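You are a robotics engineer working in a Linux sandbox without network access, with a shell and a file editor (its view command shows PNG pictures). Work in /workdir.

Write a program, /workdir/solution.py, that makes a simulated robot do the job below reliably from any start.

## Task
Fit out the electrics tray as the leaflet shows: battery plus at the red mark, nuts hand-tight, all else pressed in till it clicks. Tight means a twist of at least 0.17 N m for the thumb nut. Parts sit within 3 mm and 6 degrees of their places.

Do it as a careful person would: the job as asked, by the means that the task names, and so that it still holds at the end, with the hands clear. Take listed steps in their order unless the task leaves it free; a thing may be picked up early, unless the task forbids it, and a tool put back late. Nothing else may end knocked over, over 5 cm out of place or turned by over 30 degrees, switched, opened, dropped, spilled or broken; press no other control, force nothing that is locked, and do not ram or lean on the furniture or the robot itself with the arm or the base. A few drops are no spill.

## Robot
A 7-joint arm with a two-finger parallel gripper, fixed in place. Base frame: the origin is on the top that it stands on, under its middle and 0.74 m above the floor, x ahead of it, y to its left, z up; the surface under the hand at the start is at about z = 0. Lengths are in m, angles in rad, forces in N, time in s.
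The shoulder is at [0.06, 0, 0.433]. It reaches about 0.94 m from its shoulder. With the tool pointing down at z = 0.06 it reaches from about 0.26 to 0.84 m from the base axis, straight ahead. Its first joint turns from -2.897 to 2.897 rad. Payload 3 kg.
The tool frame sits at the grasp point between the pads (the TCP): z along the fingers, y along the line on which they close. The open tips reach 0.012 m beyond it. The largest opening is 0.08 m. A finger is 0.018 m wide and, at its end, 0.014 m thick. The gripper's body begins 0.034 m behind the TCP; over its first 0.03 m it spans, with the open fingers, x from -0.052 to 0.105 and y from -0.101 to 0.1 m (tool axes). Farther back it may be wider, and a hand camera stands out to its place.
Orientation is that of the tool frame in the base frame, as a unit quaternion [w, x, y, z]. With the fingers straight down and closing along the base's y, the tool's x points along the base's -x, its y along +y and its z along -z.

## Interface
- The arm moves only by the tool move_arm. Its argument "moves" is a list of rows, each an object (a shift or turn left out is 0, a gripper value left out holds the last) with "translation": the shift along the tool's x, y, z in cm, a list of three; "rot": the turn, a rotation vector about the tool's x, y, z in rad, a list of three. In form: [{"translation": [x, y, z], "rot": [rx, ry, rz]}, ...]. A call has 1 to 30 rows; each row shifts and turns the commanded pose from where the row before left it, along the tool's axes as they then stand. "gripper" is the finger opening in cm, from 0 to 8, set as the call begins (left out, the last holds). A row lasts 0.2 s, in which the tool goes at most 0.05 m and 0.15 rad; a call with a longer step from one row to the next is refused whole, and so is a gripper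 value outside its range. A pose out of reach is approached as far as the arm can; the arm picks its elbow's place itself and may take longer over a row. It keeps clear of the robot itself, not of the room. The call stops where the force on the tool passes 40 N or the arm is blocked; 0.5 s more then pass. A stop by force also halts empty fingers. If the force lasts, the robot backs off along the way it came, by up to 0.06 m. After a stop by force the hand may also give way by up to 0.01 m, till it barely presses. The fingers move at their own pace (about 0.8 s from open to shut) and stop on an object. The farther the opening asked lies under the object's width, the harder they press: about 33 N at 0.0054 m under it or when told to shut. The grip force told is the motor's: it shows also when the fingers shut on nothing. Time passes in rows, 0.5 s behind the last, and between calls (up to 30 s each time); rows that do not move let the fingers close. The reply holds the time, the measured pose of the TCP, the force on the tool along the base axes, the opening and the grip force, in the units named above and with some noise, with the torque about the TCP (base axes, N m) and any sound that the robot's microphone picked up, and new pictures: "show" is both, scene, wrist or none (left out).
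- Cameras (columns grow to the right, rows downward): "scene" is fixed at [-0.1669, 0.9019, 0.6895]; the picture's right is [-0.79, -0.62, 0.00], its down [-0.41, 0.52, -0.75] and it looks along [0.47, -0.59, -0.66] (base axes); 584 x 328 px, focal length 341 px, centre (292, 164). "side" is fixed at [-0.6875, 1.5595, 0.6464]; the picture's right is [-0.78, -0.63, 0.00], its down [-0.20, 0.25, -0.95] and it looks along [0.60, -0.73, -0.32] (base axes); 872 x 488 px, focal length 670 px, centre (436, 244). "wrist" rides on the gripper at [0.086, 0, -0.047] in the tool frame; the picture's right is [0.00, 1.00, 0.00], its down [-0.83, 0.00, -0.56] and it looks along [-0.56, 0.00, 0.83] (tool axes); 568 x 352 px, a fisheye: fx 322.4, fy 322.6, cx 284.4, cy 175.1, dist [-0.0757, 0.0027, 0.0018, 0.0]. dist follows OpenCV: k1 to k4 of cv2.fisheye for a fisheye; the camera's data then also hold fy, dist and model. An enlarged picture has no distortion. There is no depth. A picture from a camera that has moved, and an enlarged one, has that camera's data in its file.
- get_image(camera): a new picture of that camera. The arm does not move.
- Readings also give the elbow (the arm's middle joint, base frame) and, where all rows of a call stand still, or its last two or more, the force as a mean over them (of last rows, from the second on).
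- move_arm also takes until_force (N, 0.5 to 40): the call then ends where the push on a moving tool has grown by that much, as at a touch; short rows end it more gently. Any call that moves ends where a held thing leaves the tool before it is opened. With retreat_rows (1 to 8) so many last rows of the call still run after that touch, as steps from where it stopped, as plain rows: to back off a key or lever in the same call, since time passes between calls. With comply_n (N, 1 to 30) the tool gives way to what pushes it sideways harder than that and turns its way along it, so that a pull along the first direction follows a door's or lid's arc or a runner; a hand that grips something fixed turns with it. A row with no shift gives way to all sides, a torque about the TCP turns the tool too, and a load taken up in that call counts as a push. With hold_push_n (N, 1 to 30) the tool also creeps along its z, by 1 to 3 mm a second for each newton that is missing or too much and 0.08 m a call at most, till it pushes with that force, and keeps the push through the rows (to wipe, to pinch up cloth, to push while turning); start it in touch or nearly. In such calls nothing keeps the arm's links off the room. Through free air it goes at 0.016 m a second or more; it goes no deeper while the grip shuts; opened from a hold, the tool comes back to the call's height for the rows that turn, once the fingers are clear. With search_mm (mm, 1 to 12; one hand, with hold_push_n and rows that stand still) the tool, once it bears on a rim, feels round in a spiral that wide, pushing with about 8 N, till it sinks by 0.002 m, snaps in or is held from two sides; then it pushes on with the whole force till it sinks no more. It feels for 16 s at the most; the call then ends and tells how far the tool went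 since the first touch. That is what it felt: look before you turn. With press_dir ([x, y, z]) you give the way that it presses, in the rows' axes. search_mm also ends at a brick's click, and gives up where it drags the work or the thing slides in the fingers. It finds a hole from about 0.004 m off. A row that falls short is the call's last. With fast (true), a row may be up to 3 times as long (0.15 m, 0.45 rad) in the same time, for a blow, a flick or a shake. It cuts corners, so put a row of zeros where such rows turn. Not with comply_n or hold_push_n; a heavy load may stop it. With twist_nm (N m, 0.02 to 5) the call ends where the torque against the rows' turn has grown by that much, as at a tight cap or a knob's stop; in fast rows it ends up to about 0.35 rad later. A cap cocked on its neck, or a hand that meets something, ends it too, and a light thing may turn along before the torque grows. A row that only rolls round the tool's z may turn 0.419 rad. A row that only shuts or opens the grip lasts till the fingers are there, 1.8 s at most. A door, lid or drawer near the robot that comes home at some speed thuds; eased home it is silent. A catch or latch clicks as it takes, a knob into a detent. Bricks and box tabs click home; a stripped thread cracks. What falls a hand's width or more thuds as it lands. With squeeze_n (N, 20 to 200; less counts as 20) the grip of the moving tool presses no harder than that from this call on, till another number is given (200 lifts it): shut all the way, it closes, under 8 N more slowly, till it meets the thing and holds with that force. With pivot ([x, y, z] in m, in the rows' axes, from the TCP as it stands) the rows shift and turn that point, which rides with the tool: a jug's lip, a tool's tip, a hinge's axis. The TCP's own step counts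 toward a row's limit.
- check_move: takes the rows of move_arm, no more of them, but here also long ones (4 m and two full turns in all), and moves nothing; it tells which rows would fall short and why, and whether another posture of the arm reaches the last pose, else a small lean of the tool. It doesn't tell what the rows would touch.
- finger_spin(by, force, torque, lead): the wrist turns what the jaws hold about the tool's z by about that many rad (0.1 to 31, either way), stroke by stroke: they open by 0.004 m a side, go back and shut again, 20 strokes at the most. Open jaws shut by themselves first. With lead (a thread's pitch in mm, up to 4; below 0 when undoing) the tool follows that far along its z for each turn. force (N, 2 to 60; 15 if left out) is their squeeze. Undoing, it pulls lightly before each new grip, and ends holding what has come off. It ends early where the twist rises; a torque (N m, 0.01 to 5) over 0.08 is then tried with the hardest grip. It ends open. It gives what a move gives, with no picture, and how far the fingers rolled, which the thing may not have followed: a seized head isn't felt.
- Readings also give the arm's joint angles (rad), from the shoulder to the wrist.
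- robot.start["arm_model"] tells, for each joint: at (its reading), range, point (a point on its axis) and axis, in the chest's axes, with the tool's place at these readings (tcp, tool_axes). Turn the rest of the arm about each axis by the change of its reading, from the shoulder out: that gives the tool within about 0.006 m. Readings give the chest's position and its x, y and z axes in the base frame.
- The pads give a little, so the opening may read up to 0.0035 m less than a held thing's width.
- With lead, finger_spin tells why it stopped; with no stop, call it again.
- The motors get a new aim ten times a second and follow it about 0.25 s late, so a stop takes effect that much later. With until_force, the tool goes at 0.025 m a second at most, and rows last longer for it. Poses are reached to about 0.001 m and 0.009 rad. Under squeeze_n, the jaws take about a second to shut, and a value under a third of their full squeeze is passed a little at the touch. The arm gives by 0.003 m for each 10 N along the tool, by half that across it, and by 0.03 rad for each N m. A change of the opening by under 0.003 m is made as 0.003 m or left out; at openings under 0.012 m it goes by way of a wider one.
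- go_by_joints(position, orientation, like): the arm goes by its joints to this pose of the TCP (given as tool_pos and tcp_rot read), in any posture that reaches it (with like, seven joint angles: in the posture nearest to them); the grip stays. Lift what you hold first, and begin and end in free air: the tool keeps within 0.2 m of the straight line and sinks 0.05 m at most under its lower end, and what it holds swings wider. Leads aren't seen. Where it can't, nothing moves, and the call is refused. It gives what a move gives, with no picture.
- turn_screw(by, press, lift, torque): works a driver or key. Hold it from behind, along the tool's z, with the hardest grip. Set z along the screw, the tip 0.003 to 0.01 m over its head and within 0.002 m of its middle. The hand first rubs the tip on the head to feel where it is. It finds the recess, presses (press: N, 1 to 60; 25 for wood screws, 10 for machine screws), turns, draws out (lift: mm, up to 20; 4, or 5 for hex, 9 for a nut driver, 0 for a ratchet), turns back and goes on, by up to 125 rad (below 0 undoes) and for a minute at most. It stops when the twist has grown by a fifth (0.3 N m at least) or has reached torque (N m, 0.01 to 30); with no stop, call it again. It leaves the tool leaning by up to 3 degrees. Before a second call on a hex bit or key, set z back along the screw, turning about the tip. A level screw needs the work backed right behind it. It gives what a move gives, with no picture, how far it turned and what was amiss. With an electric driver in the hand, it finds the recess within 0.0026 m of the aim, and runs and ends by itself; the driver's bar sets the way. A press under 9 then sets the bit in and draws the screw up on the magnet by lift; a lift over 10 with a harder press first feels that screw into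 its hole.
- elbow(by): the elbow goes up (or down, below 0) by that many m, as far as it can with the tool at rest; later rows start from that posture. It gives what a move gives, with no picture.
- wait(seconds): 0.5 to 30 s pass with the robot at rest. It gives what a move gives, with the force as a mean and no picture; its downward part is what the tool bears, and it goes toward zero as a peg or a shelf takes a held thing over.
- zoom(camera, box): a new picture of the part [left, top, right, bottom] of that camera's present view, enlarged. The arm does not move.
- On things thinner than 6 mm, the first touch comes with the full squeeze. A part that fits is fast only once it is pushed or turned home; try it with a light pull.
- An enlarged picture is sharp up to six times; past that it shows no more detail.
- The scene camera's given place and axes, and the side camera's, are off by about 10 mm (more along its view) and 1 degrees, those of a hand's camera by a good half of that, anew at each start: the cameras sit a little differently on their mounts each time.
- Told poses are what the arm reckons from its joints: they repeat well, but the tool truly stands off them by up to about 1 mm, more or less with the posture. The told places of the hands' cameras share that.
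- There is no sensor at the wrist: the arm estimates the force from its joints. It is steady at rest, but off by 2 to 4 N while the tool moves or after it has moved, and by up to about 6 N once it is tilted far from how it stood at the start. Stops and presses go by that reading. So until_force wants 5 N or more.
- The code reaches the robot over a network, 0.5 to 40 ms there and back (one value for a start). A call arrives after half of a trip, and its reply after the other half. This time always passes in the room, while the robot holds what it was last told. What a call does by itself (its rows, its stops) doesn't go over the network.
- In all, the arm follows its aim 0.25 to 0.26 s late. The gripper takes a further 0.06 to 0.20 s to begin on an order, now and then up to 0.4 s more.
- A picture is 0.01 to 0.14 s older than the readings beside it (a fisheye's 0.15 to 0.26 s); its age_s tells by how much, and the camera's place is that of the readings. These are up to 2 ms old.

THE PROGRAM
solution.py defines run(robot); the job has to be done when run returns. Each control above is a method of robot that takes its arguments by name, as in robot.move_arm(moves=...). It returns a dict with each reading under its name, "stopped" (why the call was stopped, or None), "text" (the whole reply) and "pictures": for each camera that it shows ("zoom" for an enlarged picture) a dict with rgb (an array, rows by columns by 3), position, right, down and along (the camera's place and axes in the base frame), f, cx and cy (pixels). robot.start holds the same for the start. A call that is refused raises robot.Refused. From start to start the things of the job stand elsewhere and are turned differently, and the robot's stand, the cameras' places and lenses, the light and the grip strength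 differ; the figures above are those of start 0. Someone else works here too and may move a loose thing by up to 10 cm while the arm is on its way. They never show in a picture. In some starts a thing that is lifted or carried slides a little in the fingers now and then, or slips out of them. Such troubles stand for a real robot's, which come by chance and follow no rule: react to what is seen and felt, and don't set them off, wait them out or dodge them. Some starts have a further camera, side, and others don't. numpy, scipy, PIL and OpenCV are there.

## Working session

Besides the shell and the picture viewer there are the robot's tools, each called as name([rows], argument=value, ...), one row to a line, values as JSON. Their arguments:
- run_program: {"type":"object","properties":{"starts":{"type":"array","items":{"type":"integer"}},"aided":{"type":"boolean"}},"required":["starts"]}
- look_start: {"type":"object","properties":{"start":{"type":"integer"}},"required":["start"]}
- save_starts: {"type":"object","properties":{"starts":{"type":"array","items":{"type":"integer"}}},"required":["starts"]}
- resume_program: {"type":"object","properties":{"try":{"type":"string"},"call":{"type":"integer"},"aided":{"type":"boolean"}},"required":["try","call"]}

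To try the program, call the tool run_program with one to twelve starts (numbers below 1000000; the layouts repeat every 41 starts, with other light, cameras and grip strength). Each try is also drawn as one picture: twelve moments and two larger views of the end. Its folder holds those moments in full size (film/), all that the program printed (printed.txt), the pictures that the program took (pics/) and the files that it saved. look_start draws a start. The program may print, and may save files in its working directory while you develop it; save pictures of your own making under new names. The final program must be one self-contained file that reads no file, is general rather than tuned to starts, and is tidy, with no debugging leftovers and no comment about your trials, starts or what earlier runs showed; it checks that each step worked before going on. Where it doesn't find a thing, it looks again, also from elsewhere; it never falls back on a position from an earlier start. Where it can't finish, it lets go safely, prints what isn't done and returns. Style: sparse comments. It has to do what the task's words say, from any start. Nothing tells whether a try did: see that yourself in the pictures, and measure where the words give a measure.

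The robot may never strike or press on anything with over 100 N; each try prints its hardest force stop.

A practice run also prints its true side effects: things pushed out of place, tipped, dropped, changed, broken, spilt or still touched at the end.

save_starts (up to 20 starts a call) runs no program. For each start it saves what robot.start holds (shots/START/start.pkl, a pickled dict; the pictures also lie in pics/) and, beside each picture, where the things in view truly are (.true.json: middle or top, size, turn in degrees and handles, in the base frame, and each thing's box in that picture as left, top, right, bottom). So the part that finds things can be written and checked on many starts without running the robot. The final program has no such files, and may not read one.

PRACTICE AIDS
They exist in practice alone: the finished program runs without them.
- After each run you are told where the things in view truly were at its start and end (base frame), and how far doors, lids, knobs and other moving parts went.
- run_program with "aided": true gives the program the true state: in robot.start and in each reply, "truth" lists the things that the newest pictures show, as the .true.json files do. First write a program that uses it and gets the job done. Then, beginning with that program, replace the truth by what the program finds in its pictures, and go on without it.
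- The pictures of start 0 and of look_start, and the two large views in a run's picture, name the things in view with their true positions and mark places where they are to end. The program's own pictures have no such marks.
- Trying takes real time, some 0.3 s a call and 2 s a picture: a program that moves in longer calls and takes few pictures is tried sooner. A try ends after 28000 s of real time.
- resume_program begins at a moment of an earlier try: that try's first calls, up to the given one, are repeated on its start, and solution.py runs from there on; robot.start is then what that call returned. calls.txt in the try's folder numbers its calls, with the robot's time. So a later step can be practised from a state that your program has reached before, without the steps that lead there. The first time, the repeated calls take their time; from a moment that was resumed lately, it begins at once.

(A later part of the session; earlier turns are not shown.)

```bash
cd /workdir; cat src/60_planning.py; sed -n 1,147p src/40_bench.py | head -70; dev/lg.sh 046_start121 767 842
```

```text
# ---------------------------------------------------------------- choosing grips

STEP = 3.0
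HOVER = 30.0
FLOOR = Boxes.block(2000, 2000, (-40, 0))


def pinches(kind, T, skewed):
    """Lines to close the fingers on: the line, the normal of the faces that it meets, and the skew between them."""
    R = T[:3, :3]
    normals = list(R.T)
    if kind.round:
        level = unit(np.cross(R[:, 2], UP)) if abs(R[2, 2]) < 0.999 else R[:, 0]
        normals = [R[:, 2]] + [spin(R[:, 2] * a) @ level for a in around(24)[:12]]
    if not skewed:
        return [(n, n, 0.0) for n in normals if abs(n[2]) < 0.4]
    lines = []
    for n in normals[:2] if kind in FUSES.values() or kind.round and abs(R[2, 2]) < 0.8 else normals:
        for turn, roll in grid(steps(0.6, 0.2), steps(0.22, 0.11)):
            line = (rot(2, np.arctan2(n[1], n[0]) + turn) @ rot(1, roll))[:, 0]
            skew = angle_between(line, n)
            swing = norm(np.cross(kind.corners - kind.centre, unit(np.cross(line, n)) @ R)).max()
            if 0.05 < skew < np.clip(14 / swing, 0.25, 0.8) and not (turn and kind.round and abs(R[2, 2]) > 0.8):
                lines.append((line, n, skew))
    return lines


class Grips:
    """Ways to pinch a part that lies at T: the tool's poses in the part's frame (G) and in the board's (P)."""
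    PAD = grid(np.arange(-8.5, 9), [0], np.arange(-8.5, TIP))

    def __init__(self, kind, T, obstacles, skewed):
        tilts = steps(0.7, 0.35) if skewed else steps(1.05, 0.0875 if kind.radius < 18 and not kind.round else 0.131)
        found = [self.on_line(kind, T, tilts, *pinch) for pinch in pinches(kind, T, skewed)]
        if skewed and kind in FUSES.values() and T[2, 2] < -0.5 and abs(T[2, 1]) < 0.4:
            found.append(self.on_line(BLADES, T, steps(0.7, 0.175), T[:3, 1], T[:3, 1], 0.06))
        found = [item for item in found if item] or [(np.zeros((0, 4, 4)), [], [], [])]
        self.G, self.width, self.cost, self.flush = (np.concatenate(column) for column in zip(*found))
        self.P, self.obstacles = T @ self.G, obstacles
        self.room, self.ways = np.full(len(self.G), np.nan), np.tile(UP, (len(self.G), 1))
        pinned = clearance(kind.boxes, shifted(T, np.outer((0, 6, 14, 24), UP)), obstacles).min(1)
        self.cost += 3 * (pinned[1:].min() < min(pinned[0], 0) - 1.5)

    def access(self, index):
        """The cost of getting the fingers into these grips, from above or else along their length."""
        new = np.unique(index[np.isnan(self.room[index])])
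        self.room[new] = passage(self.P[new], self.width[new], UP, self.obstacles)
        new = new[(self.room[new] > 1.5) & (self.P[new, 2, 2] > -0.95)]
        along = passage(self.P[new], self.width[new], -self.P[new, :3, 2], self.obstacles) + 0.7
        new, along = new[along < self.room[new]], along[along < self.room[new]]
        self.room[new], self.ways[new] = along, -self.P[new, :3, 2]
        return self.room[index]

    def on_line(self, kind, T, tilts, line, normal, skew):
        reach = kind.span(line @ T[:3, :3]) + line @ T[:3, 3]
        width = np.ptp(reach)
        if width > 68:
            return None
        middle = kind.middle(T)
        middle = middle + line * (reach.mean() - middle @ line)
        endwise = abs(normal @ T[:3, 2]) > 0.9
        first = T[:3, 0] if endwise else T[:3, 2]
        plane = np.array([first, np.cross(normal, first)])
        half = abs(plane @ T[:3, :3]) @ kind.core
        if endwise:
            half = np.minimum(half, np.maximum(abs(kind.corners[kind.corners[:, 2] < 0.1, :2]).max(0), 2.3))
        if kind.round:
            half = 0.8 * half if endwise else np.array([kind.core[2], 3])
        down = unit(line * line[2] - UP)
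        side = np.cross(line, down)
        wide, tall = half @ abs(plane @ side), half @ abs(plane[:, 2])
        low, top = kind.lowest(T), middle[2] + tall
        levels = np.linspace(max(low + 0.7, top - 24), top - 2.2, int(np.clip(2 * tall, 3, 9)))
        offsets = np.unique(np.r_[np.linspace(-1, 1, 7 if skew else 11) * (wide + 7), 0])
        tilt, offset, level = grid(tilts, offsets, levels).T
        z = np.outer(np.cos(tilt), down) + np.outer(np.sin(tilt), side)
        R = np.stack([np.cross(line, z), np.broadcast_to(line, z.shape), z], -1)
        drop = abs(R[:, 2]) @ (9, width / 2 + 15, TIP)
        p = np.outer(offset, side) + np.outer((level + drop - middle[2]) / down[2], down)
        pad = ((plane @ R) @ self.PAD.T + (p @ plane.T)[..., None]).astype(np.float32)
        touch = (abs(pad) < half[:, None]).all(1)
        area = touch.sum(1)
        lever = norm((pad * touch[:, None]).sum(2) / np.maximum(area, 1)[:, None] @ plane * (1, 1, 0.2))
        ample = min(2.4 * half.prod(), 260)
        cost = (0.45 * np.maximum(ample / np.maximum(area, 1), 1) + lever * (0.25 if kind is BATTERY else 0.04)
                + 0.5 * tilt ** 2 + 3 * abs(line[2]) + endwise * (2 if kind in FUSES.values() else 0.7)
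                + (1.5 + 4 * skew) * (skew > 0) + 0.15 * np.maximum(low + 1.8 - level, 0))
        G = inv(T) @ pose(middle + p, R)
        keep = area > max((0.16 if skew else 0.08) * ample, 7)
        if kind is BAR and width > 40:
            keep = (area > 14) & (clearance(fingers(width + 1, width + 12), G, kind.boxes).min(1) > 0.45) & (not skew)
        if kind is BLADES:
            keep &= carry(inv(G), FUSE_BOXES.corners()[:8])[..., 2].min(1) > TIP - 0.5
        G = G[keep]
        G = np.r_[G, G @ pose(R=rot(2, PI))]
        return G, np.full(len(G), round(width, 1)), np.tile(cost[keep], 2), np.full(len(G), not skew)


def tightness(gap):
    return np.where(gap > -0.8, 3 / np.clip(gap + 1, 0.2, 6) - 0.5, np.inf)


def passage(P, width, way, obstacles, ground=GROUND, length=HOVER, spare=1.0):
    """The cost of the hand's coming down to the poses P from the directions way, with its fingers just open."""
    cost, everything = np.zeros(len(P)), obstacles + ground
    way = np.broadcast_to(way, (len(P), 3))
    for w in np.unique(width):
        jaws = fingers(w, w + 2 * spare)
        tips, hand = Boxes(jaws.T[:2], jaws.h[:2]), jaws + HAND
        index = np.nonzero(np.broadcast_to(width, len(P)) == w)[0]
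        gap = np.full(len(index), 5.0)
        stages = [(tips, 0, obstacles, 0), (tips, 0, ground, None), (HAND, 0, everything, 2), (jaws, 0, obstacles, 0)]
        stages += [(jaws, far, everything, 0) for far in (4.5, 11, 20) if far < length]
        stages += [(hand, far, everything, 1) for far in np.arange(length, 8, -15)]
        for movers, far, things, margin in stages:
            if len(index):
                gaps = clearance(movers, shifted(P[index], way[index] * far), things, 5 + (margin or 0)).min(1)
                gap = np.where(gaps > 0.2, gap, -1) if margin is None else np.minimum(gap, gaps - margin)
                cost[index] = tightness(gap)
                index, gap = index[gap > -0.8], gap[gap > -0.8]
    return cost


def cheapest(costs, extras, limit=np.inf, budget=6000):
    """The index with the least cost once the extra costs, which are slow to reckon, are added; and that cost."""
    order = np.argsort(costs)[:budget]
    best = None
    for first in range(0, len(order), 300):
        index = order[first:first + 300]
        total = costs[index]
        for extra in extras[:-1]:
            index, total = index[total < limit], total[total < limit]
            total = total + extra(index) if len(index) else total
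        for k in np.argsort(total):
            if total[k] >= limit:
                break
            cost = total[k] + extras[-1](index[k])
            if cost < limit:
                best, limit = index[k], cost
        if costs[order[first]] >= limit:
            break
    return best, limit if best is not None else np.inf
# ---------------------------------------------------------------- the bench

BOARD_TOP, PLATE_TOP = 9.0, 25.0
FUSE_SOCKETS = [(-108 + 20 * i, -48, 12.1, 26.1, 35) for i in range(6)]
SOCKETS = FUSE_SOCKETS + [(-100, 4, 37.2, 31.2, 40.6), (-35, 4, 37.2, 31.2, 40.6),
                          (95, -40, 29.1, 29.1, 37), (95, 58, 37.1, 21.1, 37)]
ROUND_SOCKET = (30, 4, 36, 40.5)
STUDS = [(-115, 67), (25, 67)]
STUD_TOP = 131.0
LABELS = [(x, -77, 16.5, 12.6) for x, *_ in FUSE_SOCKETS] + [(-120, 42, 22.4, 22.4)]
HOLDERS = ([(180 + 31 * i, -10, 13.8, 28, 18.2) for i in range(6)]
           + [(190, 50, 39.8, 33.8, 22.7), (255, 50, 39.8, 33.8, 22.7), (205, 115, 39.8, 23.8, 17), (300, 115, 32, 32, 17)])
ROUND_HOLDER = (320, 50, 38, 22.7)
RESTS = [(x, 40, 5.7, 30, 15.5) for x in (-310, -220)]
POCKETS = ([(*holder[:4], BOARD_TOP) for holder in HOLDERS[6:]] + [(*socket[:4], PLATE_TOP) for socket in SOCKETS[6:]]
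           + [(*ROUND_HOLDER[:3], 0, BOARD_TOP), (*ROUND_SOCKET[:3], 0, PLATE_TOP)])
RAIL = (0, 156, 719.5, 7.7, 19.4)


def walls(x, y, w, d, top, foot, thick=3.0):
    boxes = Boxes()
    for s in (-0.5, 0.5):
        boxes += Boxes.block(thick, d, (foot, top), x + s * (w - thick), y)
        boxes += Boxes.block(w, thick, (foot, top), x, y + s * (d - thick))
    return boxes


def round_wall(x, y, d, top, foot):
    R = rot(2, around(12))
    return Boxes(pose(R[:, :, 0] * (d / 2 - 1.5) + (x, y, (top + foot) / 2), R), [(1.5, d / 7.5, (top - foot) / 2)] * 12)


GROUND = (Boxes.span((-570, 600), (-355, 445), (-40, 0))
          + Boxes.span((-360, 360), (-110, 160), (-5, BOARD_TOP))
          + Boxes.block(290, 200, (0, 18)) + Boxes.block(280, 190, (0, PLATE_TOP)))
NESTS = sum([walls(*s, PLATE_TOP) for s in SOCKETS] + [walls(*h, BOARD_TOP) for h in HOLDERS]
            + [Boxes.block(6, 30, (PLATE_TOP, 33), -58 + s, -48) for s in (-61, 61)]
            + [Boxes.block(w, d, (0, top), x, y) for x, y, w, d, top in RESTS + [RAIL]],
            walls(-45, 58, 122, 47, 49, PLATE_TOP)
            + round_wall(*ROUND_SOCKET, PLATE_TOP) + round_wall(*ROUND_HOLDER, BOARD_TOP))
FITTINGS = sum([Boxes.block(6, 6, (PLATE_TOP, STUD_TOP), *s) for s in STUDS], NESTS)
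ROOM = Boxes.span((-900, 900), (440, 600), (0, 1500)) + Boxes.span((600, 1100), (-360, 440), (0, 130))
LEAN = rot(0, -0.524)
LEAFLET = Boxes.span((-213, 213), (0, 60), (-4, 310)).at(pose(R=LEAN))
LEAFLET_ANYWHERE = Boxes.span((-350, 350), (-55, 60), (-4, 320)).at(pose((0, 229, 0), LEAN))
STAND = (Boxes.span((-260, 148), (-135, 220), (66, 102)) + Boxes.drum(220, (98, 250), 40, 0)
         + Boxes.drum(170, (250, 520), 60, 0) + Boxes.block(90, 90, (66, 1200), -170, 170))


def tray_shape(step):
    shape = Shape(step)
    for x, y, w, d, top in SOCKETS:
        shape.box(w, d, (PLATE_TOP, top), x, y)
    x, y, d, top = ROUND_SOCKET
    shape.turned([(d, PLATE_TOP), (d, top)], x, y)
    for x, y, w, d in LABELS:
        shape.patch(w, d, (x, y, PLATE_TOP))
    return shape


def bench_shape():
    shape = tray_shape(6).box(719.5, 269.3, (0, BOARD_TOP), 0, 25.2, toned=False)
    for x, y, w, d, top in HOLDERS[:-1] + RESTS + [RAIL, (0, 0, 289.7, 199.7, 17.9)]:
        shape.box(w, d, (BOARD_TOP, top), x, y, toned=False)
    return shape


TRAY, ROUGH_TRAY, BENCH = tray_shape(4), tray_shape(9), bench_shape()
TRAY_MIDDLE = np.array([-10, -10, 30.0])
TRAY_CORNERS = np.array(list(itertools.product((-140, 130), (-95, 80), [30.0])))
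767 v109 locate ([350.5 -57.2 20.4] 0.89 R)
767 next (8.2 fuse cover P=[420.6 -42.2 26.6]/y-168,t6 Seat-58^0 w62 SKEW)
772 v110 sighted fuse cover True ([350.1 -57.4 20.4] 0.89 R) moved 0.4
776 descend 14.00 = 0.63
779 !pick Trouble the fingers missed the fuse cover
780 inspect <fuse cover [350.1 -57.4 20.4]>
789 v111 v112 locate ([344.2 -57.2 20.4] 0.89 R)
789 next (9.7 fuse cover P=[415.6 -50.3 27.1]/y5,t40 floor w60 SKEW)
793 v113 sighted fuse cover True ([343.9 -57.3 20.4] 0.99 R) moved 0.4
796 descend 14.00 = -0.04
801 v114 in_hand 1.50 shift [3.6 1.6 -0.1] turn [-1.4 3.5 1.9] w33.2
801 ending <fuse cover None> 39.42 [fuse cover -58] = (4.6 Seat-58^0 )
801 insert [fuse cover -58]
805 v115 in_hand 1.67 shift [-0.8 2.2 2.1] turn [0.5 -3.3 1.3] w33.5
807 !drive Trouble the fuse cover slipped from the fingers
807 !insert Trouble the fuse cover slipped from the fingers
807 hunt <fuse cover None>
818 v116 v117 seek fuse cover ([10.9 -94.7 36.5] 0.54 R) 6s
818 inspect <fuse cover [10.9 -94.7 36.5]>
822 v118 !refused go_by_joints it found no way there; nothing moved [1.06, -0.09, 0.0, 2.88, 0.1, 0.44, -2.77] [0.71, -0.03, -0.03, 2.81, -2.38, -0.29, 1.46]
823 !refused go_by_joints it found no way there; nothing moved [1.21, -0.59, -0.17, 2.86, -0.41, 0.59, -1.29] [0.71, -0.03, -0.03, 2.81, -2.38, -0.29, 1.46]
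824 !refused go_by_joints it found no way there; nothing moved [0.96, 0.0, 0.0, 2.1, -1.38, 0.15, 0.08] [0.71, -0.03, -0.03, 2.81, -2.38, -0.29, 1.46]
825 !refused go_by_joints it found no way there; nothing moved [0.87, -0.02, -0.04, 2.46, -1.86, -0.07, 0.74] [0.71, -0.03, -0.03, 2.81, -2.38, -0.29, 1.46]
830 v119 locate ([42.9 -171.7 17] z0.86,0.51,-0.0 0.54 R)
830 !refused go_by_joints it found no way there; nothing moved [0.67, -0.03, 0.02, 2.81, -2.38, -0.29, 1.46] [1.16, -0.58, 0.4, 2.89, 0.16, 0.84, 1.84]
830 !refused go_by_joints it found no way there; nothing moved [0.67, -0.03, 0.02, 2.81, -2.38, -0.29, 1.46] [0.91, 0.0, 0.0, 2.1, -1.11, 0.27, 1.65]
830 !refused go_by_joints it found no way there; nothing moved [0.67, -0.03, 0.02, 2.81, -2.38, -0.29, 1.46] [0.91, -0.3, 0.21, 2.85, -1.11, 0.27, 1.65]
830 !refused go_by_joints it found no way there; nothing moved [0.67, -0.03, 0.02, 2.81, -2.38, -0.29, 1.46] [0.91, -0.45, 0.0, 2.4, -1.11, 0.27, 1.65]
830 !refused go_by_joints it found no way there; nothing moved [0.67, -0.03, 0.02, 2.81, -2.38, -0.29, 1.46] [1.12, -0.52, 0.08, 2.86, -0.71, 0.46, 1.27]
830 !refused go_by_joints it found no way there; nothing moved [0.67, -0.03, 0.02, 2.81, -2.38, -0.29, 1.46] [1.16, -0.45, 0.0, 2.4, 0.0, 1.1, 1.84]
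830 !refused go_by_joints it found no way there; nothing moved [0.67, -0.03, 0.02, 2.81, -2.38, -0.29, 1.46] [0.91, -0.45, 0.0, 2.4, 0.0, 1.1, 1.65]
830 !refused go_by_joints it found no way there; nothing moved [0.67, -0.03, 0.02, 2.81, -2.38, -0.29, 1.46] [0.67, -0.45, 0.0, 2.4, 0.0, 1.1, 1.46]
831 !refused go_by_joints it found no way there; nothing moved [0.63, -0.45, 0.02, 2.42, -2.3, -0.3, 1.38] [1.16, -0.58, 0.4, 2.89, 0.16, 0.84, 1.84]
831 !refused go_by_joints it found no way there; nothing moved [0.63, -0.45, 0.02, 2.42, -2.3, -0.3, 1.38] [0.89, 0.0, 0.0, 2.1, -1.07, 0.27, 1.61]
831 !refused go_by_joints it found no way there; nothing moved [0.63, -0.45, 0.02, 2.42, -2.3, -0.3, 1.38] [0.89, -0.45, 0.0, 2.4, -1.07, 0.27, 1.61]
831 !refused go_by_joints it found no way there; nothing moved [0.63, -0.45, 0.02, 2.42, -2.3, -0.3, 1.38] [0.89, -0.51, 0.21, 2.65, -1.07, 0.27, 1.61]
831 !refused go_by_joints it found no way there; nothing moved [0.63, -0.45, 0.02, 2.42, -2.3, -0.3, 1.38] [1.16, -0.45, 0.0, 2.4, 0.0, 1.1, 1.84]
831 !refused go_by_joints it found no way there; nothing moved [0.63, -0.45, 0.02, 2.42, -2.3, -0.3, 1.38] [0.89, -0.45, 0.0, 2.4, 0.0, 1.1, 1.61]
831 !refused go_by_joints it found no way there; nothing moved [0.63, -0.45, 0.02, 2.42, -2.3, -0.3, 1.38] [0.63, -0.45, 0.0, 2.4, 0.0, 1.1, 1.38]
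832 !refused go_by_joints it found no way there; nothing moved [0.56, 0.0, 0.06, 2.1, -2.28, -0.3, 1.34] [1.16, -0.58, 0.4, 2.89, 0.16, 0.84, 1.84]
832 !refused go_by_joints it found no way there; nothing moved [0.56, 0.0, 0.06, 2.1, -2.28, -0.3, 1.34] [0.86, 0.0, 0.0, 2.1, -1.06, 0.27, 1.59]
832 !refused go_by_joints it found no way there; nothing moved [0.56, 0.0, 0.06, 2.1, -2.28, -0.3, 1.34] [0.86, -0.29, 0.23, 2.5, -1.06, 0.27, 1.59]
832 !refused go_by_joints it found no way there; nothing moved [0.56, 0.0, 0.06, 2.1, -2.28, -0.3, 1.34] [0.86, -0.45, 0.0, 2.4, -1.06, 0.27, 1.59]
832 !refused go_by_joints it found no way there; nothing moved [0.56, 0.0, 0.06, 2.1, -2.28, -0.3, 1.34] [1.16, -0.45, 0.0, 2.4, 0.0, 1.1, 1.84]
832 !refused go_by_joints it found no way there; nothing moved [0.56, 0.0, 0.06, 2.1, -2.28, -0.3, 1.34] [0.86, -0.45, 0.0, 2.4, 0.0, 1.1, 1.59]
832 !refused go_by_joints it found no way there; nothing moved [0.56, 0.0, 0.06, 2.1, -2.28, -0.3, 1.34] [0.56, -0.45, 0.0, 2.4, 0.0, 1.1, 1.34]
832 !refused go_by_joints it found no way there; nothing moved [0.56, 0.0, 0.06, 2.1, -2.28, -0.3, 1.34] [1.16, -0.45, 0.0, 2.4, 0.16, 0.84, 1.84]
832 !refused go_by_joints it found no way there; nothing moved [0.56, 0.0, 0.06, 2.1, -2.28, -0.3, 1.34] [1.16, 0.0, 0.0, 2.1, 0.0, 1.1, 1.84]
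832 !refused go_by_joints it found no way there; nothing moved [0.56, 0.0, 0.06, 2.1, -2.28, -0.3, 1.34] [0.86, 0.0, 0.0, 2.1, 0.0, 1.1, 1.59]
832 locate ([42.9 -171.7 17] z0.86,0.51,-0.0 0.54 R)
832 !refused go_by_joints it found no way there; nothing moved [0.56, 0.0, 0.06, 2.1, -2.28, -0.3, 1.34] [0.73, -0.08, 0.11, 2.9, 0.64, 0.51, -2.48]
832 !refused go_by_joints it found no way there; nothing moved [0.56, 0.0, 0.06, 2.1, -2.28, -0.3, 1.34] [0.67, -0.07, 0.08, 2.51, -0.71, 0.13, -0.67]
832 !refused go_by_joints it found no way there; nothing moved [0.56, 0.0, 0.06, 2.1, -2.28, -0.3, 1.34] [0.65, 0.0, 0.0, 2.1, -0.82, 0.1, -0.57]
832 !refused go_by_joints it found no way there; nothing moved [0.56, 0.0, 0.06, 2.1, -2.28, -0.3, 1.34] [0.65, -0.45, 0.0, 2.4, -0.82, 0.1, -0.57]
832 !refused go_by_joints it found no way there; nothing moved [0.56, 0.0, 0.06, 2.1, -2.28, -0.3, 1.34] [0.69, -0.39, 0.1, 2.9, 0.45, 0.8, -2.3]
832 !refused go_by_joints it found no way there; nothing moved [0.56, 0.0, 0.06, 2.1, -2.28, -0.3, 1.34] [0.65, -0.63, 0.09, 2.78, 0.35, 1.14, -2.19]
832 !refused go_by_joints it found no way there; nothing moved [0.56, 0.0, 0.06, 2.1, -2.28, -0.3, 1.34] [0.65, 0.0, 0.0, 2.1, 0.0, 1.1, -0.57]
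832 !refused go_by_joints it found no way there; nothing moved [0.56, 0.0, 0.06, 2.1, -2.28, -0.3, 1.34] [0.65, -0.45, 0.0, 2.4, 0.0, 1.1, -0.57]
833 !refused go_by_joints it found no way there; nothing moved [0.54, -0.45, 0.01, 2.4, -2.25, -0.31, 1.31] [0.73, -0.08, 0.11, 2.9, 0.64, 0.51, -2.48]
833 !refused go_by_joints it found no way there; nothing moved [0.54, -0.45, 0.01, 2.4, -2.25, -0.31, 1.31] [0.64, 0.0, 0.0, 2.1, -0.8, 0.1, -0.59]
833 !refused go_by_joints it found no way there; nothing moved [0.54, -0.45, 0.01, 2.4, -2.25, -0.31, 1.31] [0.64, -0.26, 0.06, 2.65, -0.8, 0.1, -0.59]
833 !refused go_by_joints it found no way there; nothing moved [0.54, -0.45, 0.01, 2.4, -2.25, -0.31, 1.31] [0.64, -0.45, 0.0, 2.4, -0.8, 0.1, -0.59]
833 !refused go_by_joints it found no way there; nothing moved [0.54, -0.45, 0.01, 2.4, -2.25, -0.31, 1.31] [0.69, -0.39, 0.1, 2.9, 0.45, 0.8, -2.3]
833 !refused go_by_joints it found no way there; nothing moved [0.54, -0.45, 0.01, 2.4, -2.25, -0.31, 1.31] [0.65, -0.63, 0.09, 2.78, 0.35, 1.14, -2.19]
833 !refused go_by_joints it found no way there; nothing moved [0.54, -0.45, 0.01, 2.4, -2.25, -0.31, 1.31] [0.64, 0.0, 0.0, 2.1, 0.0, 1.1, -0.59]
833 !refused go_by_joints it found no way there; nothing moved [0.54, -0.45, 0.01, 2.4, -2.25, -0.31, 1.31] [0.64, -0.45, 0.0, 2.4, 0.0, 1.1, -0.59]
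833 !refused go_by_joints it found no way there; nothing moved [0.54, -0.45, 0.01, 2.4, -2.25, -0.31, 1.31] [0.73, -0.45, 0.0, 2.4, 0.64, 0.51, -2.48]
833 !refused go_by_joints it found no way there; nothing moved [0.54, -0.45, 0.01, 2.4, -2.25, -0.31, 1.31] [0.73, -0.45, 0.0, 2.4, 0.0, 1.1, -2.48]
833 !refused go_by_joints it found no way there; nothing moved [0.54, -0.45, 0.01, 2.4, -2.25, -0.31, 1.31] [0.73, 0.0, 0.0, 2.1, 0.64, 0.51, -2.48]
833 !refused go_by_joints it found no way there; nothing moved [0.54, -0.45, 0.01, 2.4, -2.25, -0.31, 1.31] [0.73, 0.0, 0.0, 2.1, 0.0, 1.1, -2.48]
834 !refused go_by_joints it found no way there; nothing moved [0.5, 0.0, 0.05, 2.09, -2.27, -0.31, 1.33] [0.73, -0.45, 0.0, 2.4, 0.64, 0.51, -2.48]
834 !refused go_by_joints it found no way there; nothing moved [0.5, 0.0, 0.05, 2.09, -2.27, -0.31, 1.33] [0.73, -0.45, 0.0, 2.4, 0.0, 1.1, -2.48]
834 !refused go_by_joints it found no way there; nothing moved [0.5, 0.0, 0.05, 2.09, -2.27, -0.31, 1.33] [0.73, 0.0, 0.0, 2.1, 0.64, 0.51, -2.48]
834 !refused go_by_joints it found no way there; nothing moved [0.5, 0.0, 0.05, 2.09, -2.27, -0.31, 1.33] [0.73, 0.0, 0.0, 2.1, 0.0, 1.1, -2.48]
835 !refused go_by_joints it found no way there; nothing moved [0.48, -0.45, 0.01, 2.4, -2.26, -0.31, 1.32] [0.62, -0.04, 0.08, 2.5, -0.81, 0.1, -0.58]
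835 locate ([42.9 -171.7 17] z0.86,0.51,-0.0 0.54 R)
835 next (10.1 fuse cover P=[28 -146.6 27.7]/y-239,t37 floor w23 )
836 !refused go_by_joints it found no way there; nothing moved [0.48, -0.45, 0.01, 2.4, -2.25, -0.31, 1.32] [1.08, 0.54, 0.06, 2.62, 0.57, 0.62, 0.02]
836 !refused go_by_joints it found no way there; nothing moved [0.48, -0.45, 0.01, 2.4, -2.25, -0.31, 1.32] [0.78, -0.45, 0.0, 2.4, -0.84, 0.15, 0.67]
836 !refused go_by_joints it found no way there; nothing moved [0.48, -0.45, 0.01, 2.4, -2.25, -0.31, 1.32] [0.8, -0.13, 0.08, 2.52, -0.46, 0.3, 0.33]
836 !refused go_by_joints it found no way there; nothing moved [0.48, -0.45, 0.01, 2.4, -2.25, -0.31, 1.32] [1.06, 0.0, 0.0, 2.1, 0.0, 1.1, 0.01]
836 !refused go_by_joints it found no way there; nothing moved [0.48, -0.45, 0.01, 2.4, -2.25, -0.31, 1.32] [0.78, 0.0, 0.0, 2.1, 0.0, 1.1, 0.67]
836 !refused go_by_joints it found no way there; nothing moved [0.48, -0.45, 0.01, 2.4, -2.25, -0.31, 1.32] [0.78, 0.0, 0.0, 2.1, -0.84, 0.15, 0.67]
836 !refused go_by_joints it found no way there; nothing moved [0.48, -0.45, 0.01, 2.4, -2.25, -0.31, 1.32] [1.06, -0.45, 0.0, 2.4, 0.0, 1.1, 0.01]
836 !refused go_by_joints it found no way there; nothing moved [0.48, -0.45, 0.01, 2.4, -2.25, -0.31, 1.32] [0.78, -0.45, 0.0, 2.4, 0.0, 1.1, 0.67]
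836 !refused go_by_joints it found no way there; nothing moved [0.48, -0.45, 0.01, 2.4, -2.25, -0.31, 1.32] [1.06, 0.0, 0.0, 2.1, 0.52, 0.66, 0.01]
836 !refused go_by_joints it found no way there; nothing moved [0.48, -0.45, 0.01, 2.4, -2.25, -0.31, 1.32] [0.78, 0.05, 0.03, 2.51, -0.84, 0.15, 0.67]
836 !refused go_by_joints it found no way there; nothing moved [0.48, -0.45, 0.01, 2.4, -2.25, -0.31, 1.32] [1.08, -0.4, -0.11, 2.61, 0.23, 1.53, 0.38]
836 !refused go_by_joints it found no way there; nothing moved [0.48, -0.45, 0.01, 2.4, -2.25, -0.31, 1.32] [1.09, 0.22, -0.06, 2.69, 0.41, 0.86, 0.12]
836 !refused go_by_joints it found no way there; nothing moved [0.48, -0.45, 0.01, 2.4, -2.25, -0.31, 1.32] [0.48, 0.0, 0.0, 2.1, 0.0, 1.1, 1.32]
836 !refused go_by_joints it found no way there; nothing moved [0.48, -0.45, 0.01, 2.4, -2.25, -0.31, 1.32] [0.48, -0.45, 0.0, 2.4, 0.0, 1.1, 1.32]
836 !refused go_by_joints it found no way there; nothing moved [0.48, -0.45, 0.01, 2.4, -2.25, -0.31, 1.32] [1.09, -0.19, -0.1, 2.71, 0.27, 1.24, 0.29]
836 !refused go_by_joints it found no way there; nothing moved [0.48, -0.45, 0.01, 2.4, -2.25, -0.31, 1.32] [1.06, -0.45, 0.0, 2.4, 0.52, 0.66, 0.01]
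837 !refused go_by_joints it found no way there; nothing moved [0.41, 0.0, 0.08, 2.09, -2.29, -0.32, 1.36] [0.78, -0.45, 0.0, 2.4, -0.84, 0.15, 0.67]
837 !refused go_by_joints it found no way there; nothing moved [0.41, 0.0, 0.08, 2.09, -2.29, -0.32, 1.36] [0.58, -0.02, 0.31, 2.37, -0.32, 0.4, 0.22]
837 !refused go_by_joints it found no way there; nothing moved [0.41, 0.0, 0.08, 2.09, -2.29, -0.32, 1.36] [1.06, 0.0, 0.0, 2.1, 0.0, 1.1, 0.01]
837 !refused go_by_joints it found no way there; nothing moved [0.41, 0.0, 0.08, 2.09, -2.29, -0.32, 1.36] [0.74, 0.0, 0.0, 2.1, 0.0, 1.1, 0.69]
837 !refused go_by_joints it found no way there; nothing moved [0.41, 0.0, 0.08, 2.09, -2.29, -0.32, 1.36] [0.74, 0.0, 0.0, 2.1, -0.86, 0.15, 0.69]
837 !refused go_by_joints it found no way there; nothing moved [0.41, 0.0, 0.08, 2.09, -2.29, -0.32, 1.36] [1.06, -0.45, 0.0, 2.4, 0.0, 1.1, 0.01]
837 !refused go_by_joints it found no way there; nothing moved [0.41, 0.0, 0.08, 2.09, -2.29, -0.32, 1.36] [0.74, -0.45, 0.0, 2.4, 0.0, 1.1, 0.69]
837 !refused go_by_joints it found no way there; nothing moved [0.41, 0.0, 0.08, 2.09, -2.29, -0.32, 1.36] [1.06, 0.0, 0.0, 2.1, 0.52, 0.66, 0.01]
837 !refused go_by_joints it found no way there; nothing moved [0.41, 0.0, 0.08, 2.09, -2.29, -0.32, 1.36] [0.74, 0.27, 0.07, 2.36, -0.86, 0.15, 0.69]
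837 !pick Trouble the arm found no way to a place
837 next (10.4 fuse cover P=[20.5 -134 32.7]/y-239,t22 floor w23 )
838 move [-79.4 213.2 460.8] F [-0.4 2.5 1.1] w35.3 ['heard: thud']
842 v120 sighted fuse cover False ([44.5 -174.1 17] z-0.87,-0.49,0.0 0.07 R) moved 3.4
842 = False
842 inspect <fuse cover [42.9 -171.7 17]>
```

View /workdir/runs/046_start121/film.png

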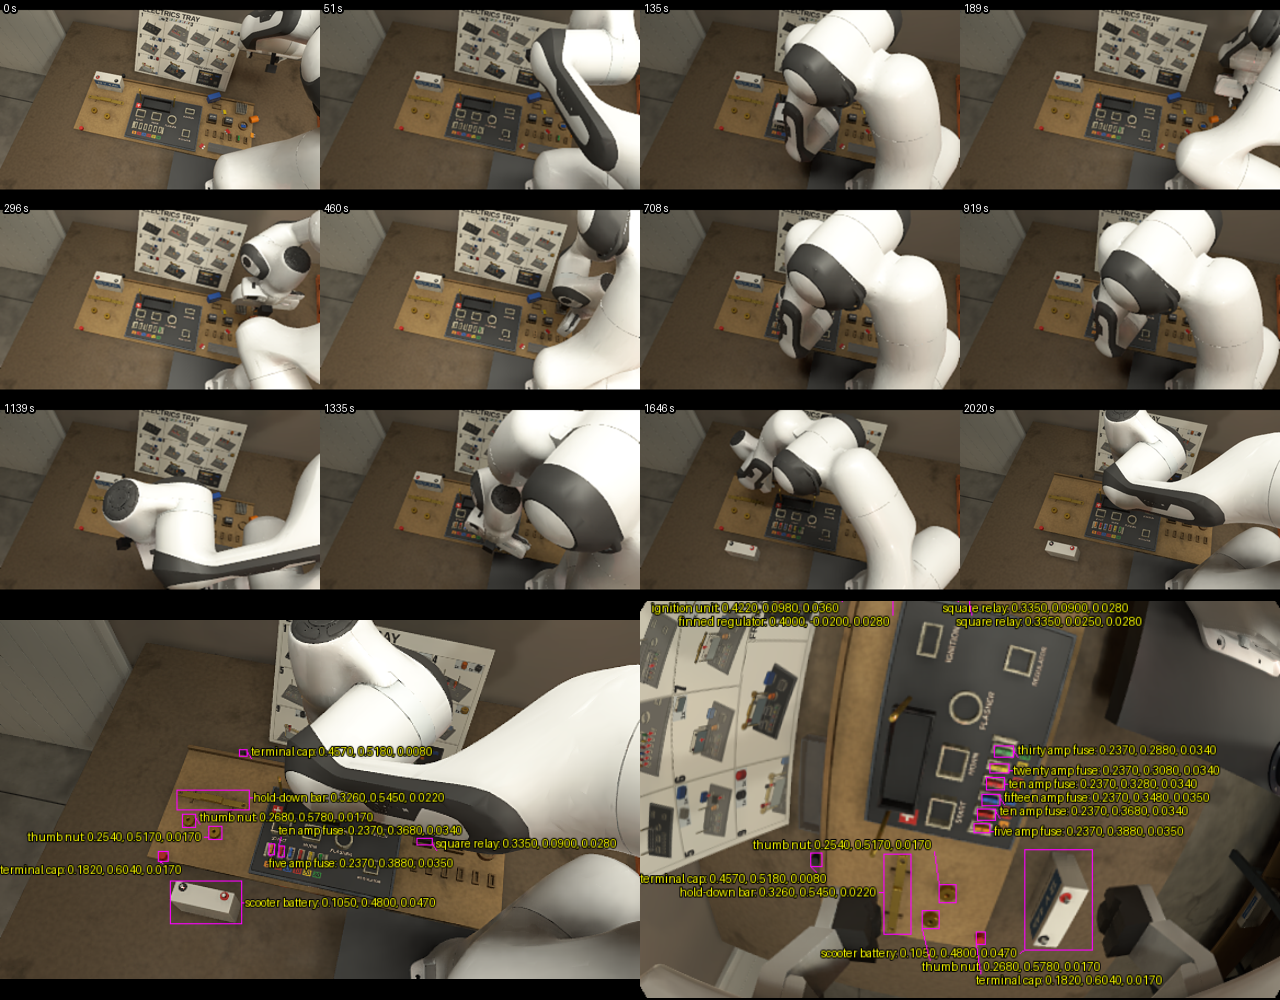

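```bash
cd /workdir; cat src/20_arm.py
```

```text
# ---------------------------------------------------------------- the arm

TIP = 12.0
GIVE = np.array([0.15, 0.15, 0.3])
HAND = (Boxes.span((-21, 21), (-102, 102), (-70, -35))
        + Boxes.span((-31, 31), (-102, 102), (-118, -70))
        + Boxes.span((-46, 46), (-46, 46), (-165, -112))
        + Boxes.span((-54.5, -20), (-22, 22), (-87, -48.7))
        + Boxes(pose((92.5, 0, -69), rot(1, -0.598)), (13.5, 16, 12.8))
        + Boxes(pose((55, 0, -90), rot(1, -0.45)), (36, 14, 11)))


@functools.lru_cache(4096)
def fingers(shut, opening):
    """The room that the fingers take up between two openings; the tips come first."""
    a, b = shut / 2, opening / 2
    boxes = Boxes()
    for x, inner, outer, z in ((9, 0, 14, (-9, TIP)), (10, 2, 21, (-20, -9)), (10.5, 4, 27, (-36, -20))):
        for side in (-1, 1):
            boxes += Boxes.span((-x, x), (side * (a + inner), side * (b + outer)), z)
    return boxes


def tool(yaw, tilt=0.0):
    """Fingers down; a positive tilt lifts the camera."""
    return rot(2, yaw) @ rot(1, tilt) @ DOWN


def rows_of(move, step):
    """The rows that make a move in a straight line."""
    twist = spin_of(move[:3, :3])
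    n = int(max(1, np.ceil(norm(move[:3, 3]) / step), np.ceil(norm(twist) / 0.145)))
    return [{'translation': (spin(-twist * i / n) @ move[:3, 3] / n / 10).tolist(), 'rot': (twist / n).tolist()}
            for i in range(n)]


class Joints:
    UPPER = np.array([82.5, 0, 316])
    FORE = np.array([-82.5, 0, 384])
    WRIST = np.array([-88.0, 0, 207])

    def __init__(self, start):
        self.lo, self.hi = np.transpose(start['arm_model']['range'])
        self.shoulder = np.array(start['chest position']) * 1000 + (60, 0, 0)

    def chain(self, q):
        q = np.moveaxis(np.asarray(q, float), -1, 0)
        R3 = rot(2, q[0]) @ rot(1, q[1]) @ rot(2, q[2])
        R4 = R3 @ rot(1, q[3])
        R6 = R4 @ rot(2, q[4]) @ rot(1, q[5])
        elbow = self.shoulder + R3 @ self.UPPER
        wrist = elbow + R4 @ self.FORE
        return elbow, wrist, R4, R6, pose(wrist + R6 @ self.WRIST, R6 @ rot(2, q[6]))

    def forward(self, q):
        return self.chain(q)[-1]

    def balls(self, q):
        """Spheres round the forearm and the wrist."""
        elbow, wrist, R4, R6, _ = self.chain(q)
        centres = [elbow] + [wrist - R4[..., 2] * d for d in (300, 220, 150, 80)]
        centres += [wrist + R6 @ v for v in ((0, -45, 0), (0, 45, 0), (-88, 0, 0), (-88, 0, -35))]
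        return np.stack(centres, -2), np.array([85, 70, 68, 78, 88, 60, 60, 55, 50])

    def postures(self, T):
        """All joint settings that reach T, sampled along the last joint."""
        q7 = np.linspace(self.lo[6], self.hi[6], 360)
        R6 = T[:3, :3] @ rot(2, -q7)
        v = T[:3, 3] - R6 @ self.WRIST - self.shoulder
        a, b = norm(self.UPPER), norm(self.FORE)
        with np.errstate(invalid='ignore'):
            q4 = np.arccos(((v * v).sum(1) - a * a - b * b) / (2 * a * b))
            q4 += np.arccos(self.UPPER @ self.FORE / a / b)
            w = rot(1, -q4) @ self.UPPER + self.FORE
            v6 = np.einsum('nji,nj->ni', R6, v)
            q5 = np.arcsin(-v6[:, 1] / w[:, 0])
        q5 = np.stack([q5, np.sign(q5) * PI - q5])
        q6 = (np.arctan2(w[:, 0] * np.cos(q5), w[:, 2]) - np.arctan2(v6[:, 0], v6[:, 2]) + 2) % (2 * PI) - 2
        R3 = R6 @ rot(1, -q6) @ rot(2, -q5) @ rot(1, -q4)
        k = np.array([1, -1])[:, None, None]
        q = np.stack(np.broadcast_arrays(
            np.arctan2(k * R3[..., 1, 2], k * R3[..., 0, 2]), k * np.arccos(np.clip(R3[..., 2, 2], -1, 1)),
            np.arctan2(k * R3[..., 2, 1], -k * R3[..., 2, 0]), q4, q5, q6, q7), -1).reshape(-1, 7)
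        return q[self.slack(q) > 0.04]

    def slack(self, q):
        return np.minimum(q - self.lo, self.hi - q).min(-1)

    def strain(self, q):
        tight = np.maximum(0.25 - np.minimum(q - self.lo, self.hi - q), 0)
        return (0.3 * q[..., 2] ** 2 + (np.sin(q[..., 1]) * np.sin(q[..., 2])) ** 2 + 0.06 * q[..., 4] ** 2
                + 20 * (tight ** 2).sum(-1) + 4 * np.maximum(0.8 - q[..., 3], 0))

    def follow(self, q, T):
        """The posture that the arm slides into from q on a short straight way to T."""
        q = np.array(q, float)
        for _ in range(25):
            F = self.forward(q + np.r_[np.zeros((1, 7)), 1e-4 * np.eye(7)])
            F = np.r_[F, T[None]]
            d = np.c_[(F[1:, :3, 3] - F[0, :3, 3]) / 300, spin_of(F[1:, :3, :3] @ F[0, :3, :3].T)]
            J, error = d[:7].T / 1e-4, d[7]
            if norm(error) < 3e-4:
                return q
            step = J.T @ np.linalg.solve(J @ J.T + 1e-4 * np.eye(6), error)
            q += step * min(1, 0.2 / abs(step).max())
        return None


class Arm:
    """The robot's controls, with poses in the board's frame."""

    def __init__(self, robot):
        self.robot = robot
        self.joints = Joints(robot.start)
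        self.base = np.eye(4)
        self.sounds = []
        self.read(robot.start)
        self.aim = self.told

    @property
    def clicked(self):
        return any('snap' in sound or 'click' in sound for sound in self.sounds)

    def read(self, reply):
        w, x, y, z = reply['tcp_rot']
        self.told = pose(np.array(reply['tool_pos']) * 1000, Rotation.from_quat([x, y, z, w]).as_matrix())
        self.q = np.array(reply['joint angles'])
        self.width = reply['grip_width'] * 1000
        self.force = np.array(reply['ft_force'])
        self.torque = reply['wrist_torque'][2]
        self.text = reply['text']
        self.stopped = bool(reply['stopped']) or 'commanded pose' in self.text
        if self.stopped:
            self.aim = self.told
        self.sounds += [line[6:] for line in self.text.split('\n') if line.startswith('heard:')]

    @property
    def T(self):
        return self.base @ self.told

    @property
    def goal(self):
        return self.base @ self.aim

    def line(self, T, step=40.0, **options):
        """Moves straight to T and tells whether it got there without a stop."""
        rows = rows_of(inv(self.goal) @ T, step)
        for first in range(0, len(rows), 30):
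            self.read(self.robot.move_arm(moves=rows[first:first + 30], **options))
            if self.stopped or 'fell short' in self.text:
                self.aim = self.told
                return False
        self.aim = inv(self.base) @ T
        if 'hold_push_n' in options or norm(self.aim[:3, 3] - self.told[:3, 3]) > 14:
            self.aim = self.told
            return False
        R = self.told[:3, :3]
        held_to = shifted(self.told, -R @ (self.force @ R * GIVE))
        if norm(held_to[:3, 3] - self.aim[:3, 3]) > 3:  # near its own body the robot cuts a move short unasked
            self.aim = held_to
        return True

    def nudge(self, by, step=40.0, **options):
        return self.line(shifted(self.goal, by), step, **options)

    def feel(self, T, force=6.0, step=1.5):
        """Moves to T till something is in the way; returns how far it is left short."""
        for _ in range(4):
            before = self.T[:3, 3]
            if self.line(T, step, until_force=force):
                return 0.0
            short = norm(T[:3, 3] - self.T[:3, 3])
            if short < 2.5 or norm(self.T[:3, 3] - before) < 1.2 or not self.stopped:
                break
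        return short

    def approach(self, T, way, gap):
        """Comes to gap short of T in stages that take out the arm's own error; returns the pose to aim for."""
        bias = np.zeros(6)
        for far in gap + np.array([6, 3.5, 1.5, 0]):
            if self.feel(moved(shifted(T, way * far), bias), 7, 4) > 1.5:
                return None
            miss = T[:3, 3] - self.T[:3, 3]
            miss = np.r_[miss - way * (miss @ way), spin_of(T[:3, :3] @ self.T[:3, :3].T)]
            if norm(miss[:3]) < 0.35 and norm(miss[3:]) < 0.006:
                break
            bias += 0.8 * miss
        return moved(T, bias)

    def rub(self, path):
        """Follows a way given by poses while pressing down."""
        rows = sum([rows_of(move, 6.5) for move in inv(path[:-1]) @ path[1:]], [{}] * 3)
        for first in range(0, len(rows), 30):
            self.read(self.robot.move_arm(moves=rows[first:first + 30], hold_push_n=7, press_dir=(-self.T[2, :3]).tolist()))
            if self.stopped or 'fell short' in self.text:
                break
        self.aim = self.told

    def grip(self, opening):
        self.read(self.robot.move_arm(moves=[{}], gripper=float(np.clip(opening, 0, 80)) / 10))

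    def twirl(self, angle):
        """Screws down what is between the fingers; returns how far they rolled and whether it turned hard."""
        reply = self.robot.finger_spin(by=angle, force=60, torque=0.25, lead=1)
        self.read(reply)
        self.aim = self.told
        return reply['fingers rolled'], 'the twist at the wrist rose' in self.text or 'too hard' in self.text

    def twist(self):
        """The torque that the shut fingers meet as they roll on a little further."""
        opening, torques = self.width, []
        self.line(self.goal @ pose(R=rot(2, -0.4)))
        self.grip(0)
        for _ in range(10):
            self.line(self.goal @ pose(R=rot(2, 0.04)))
            torques.append(self.torque)
        self.grip(opening)
        return np.median(torques[1:])

    def rest(self, seconds=0.5):
        self.read(self.robot.wait(seconds=seconds))

    def swing(self, q, T=None):
        """Goes by the joints; tells whether the robot took that way."""
        target = self.joints.forward(q) if T is None else inv(self.base) @ T
        x, y, z, w = Rotation.from_matrix(target[:3, :3]).as_quat().tolist()
        try:
            self.read(self.robot.go_by_joints(position=(target[:3, 3] / 1000).tolist(), orientation=[w, x, y, z],
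                                              like=np.asarray(q).tolist()))
        except self.robot.Refused:
            return False
        self.aim = target
        if self.stopped or norm(target[:3, 3] - self.told[:3, 3]) > 6:
            self.aim = self.told
            raise Trouble('the arm was stopped on its way')
        return True
```

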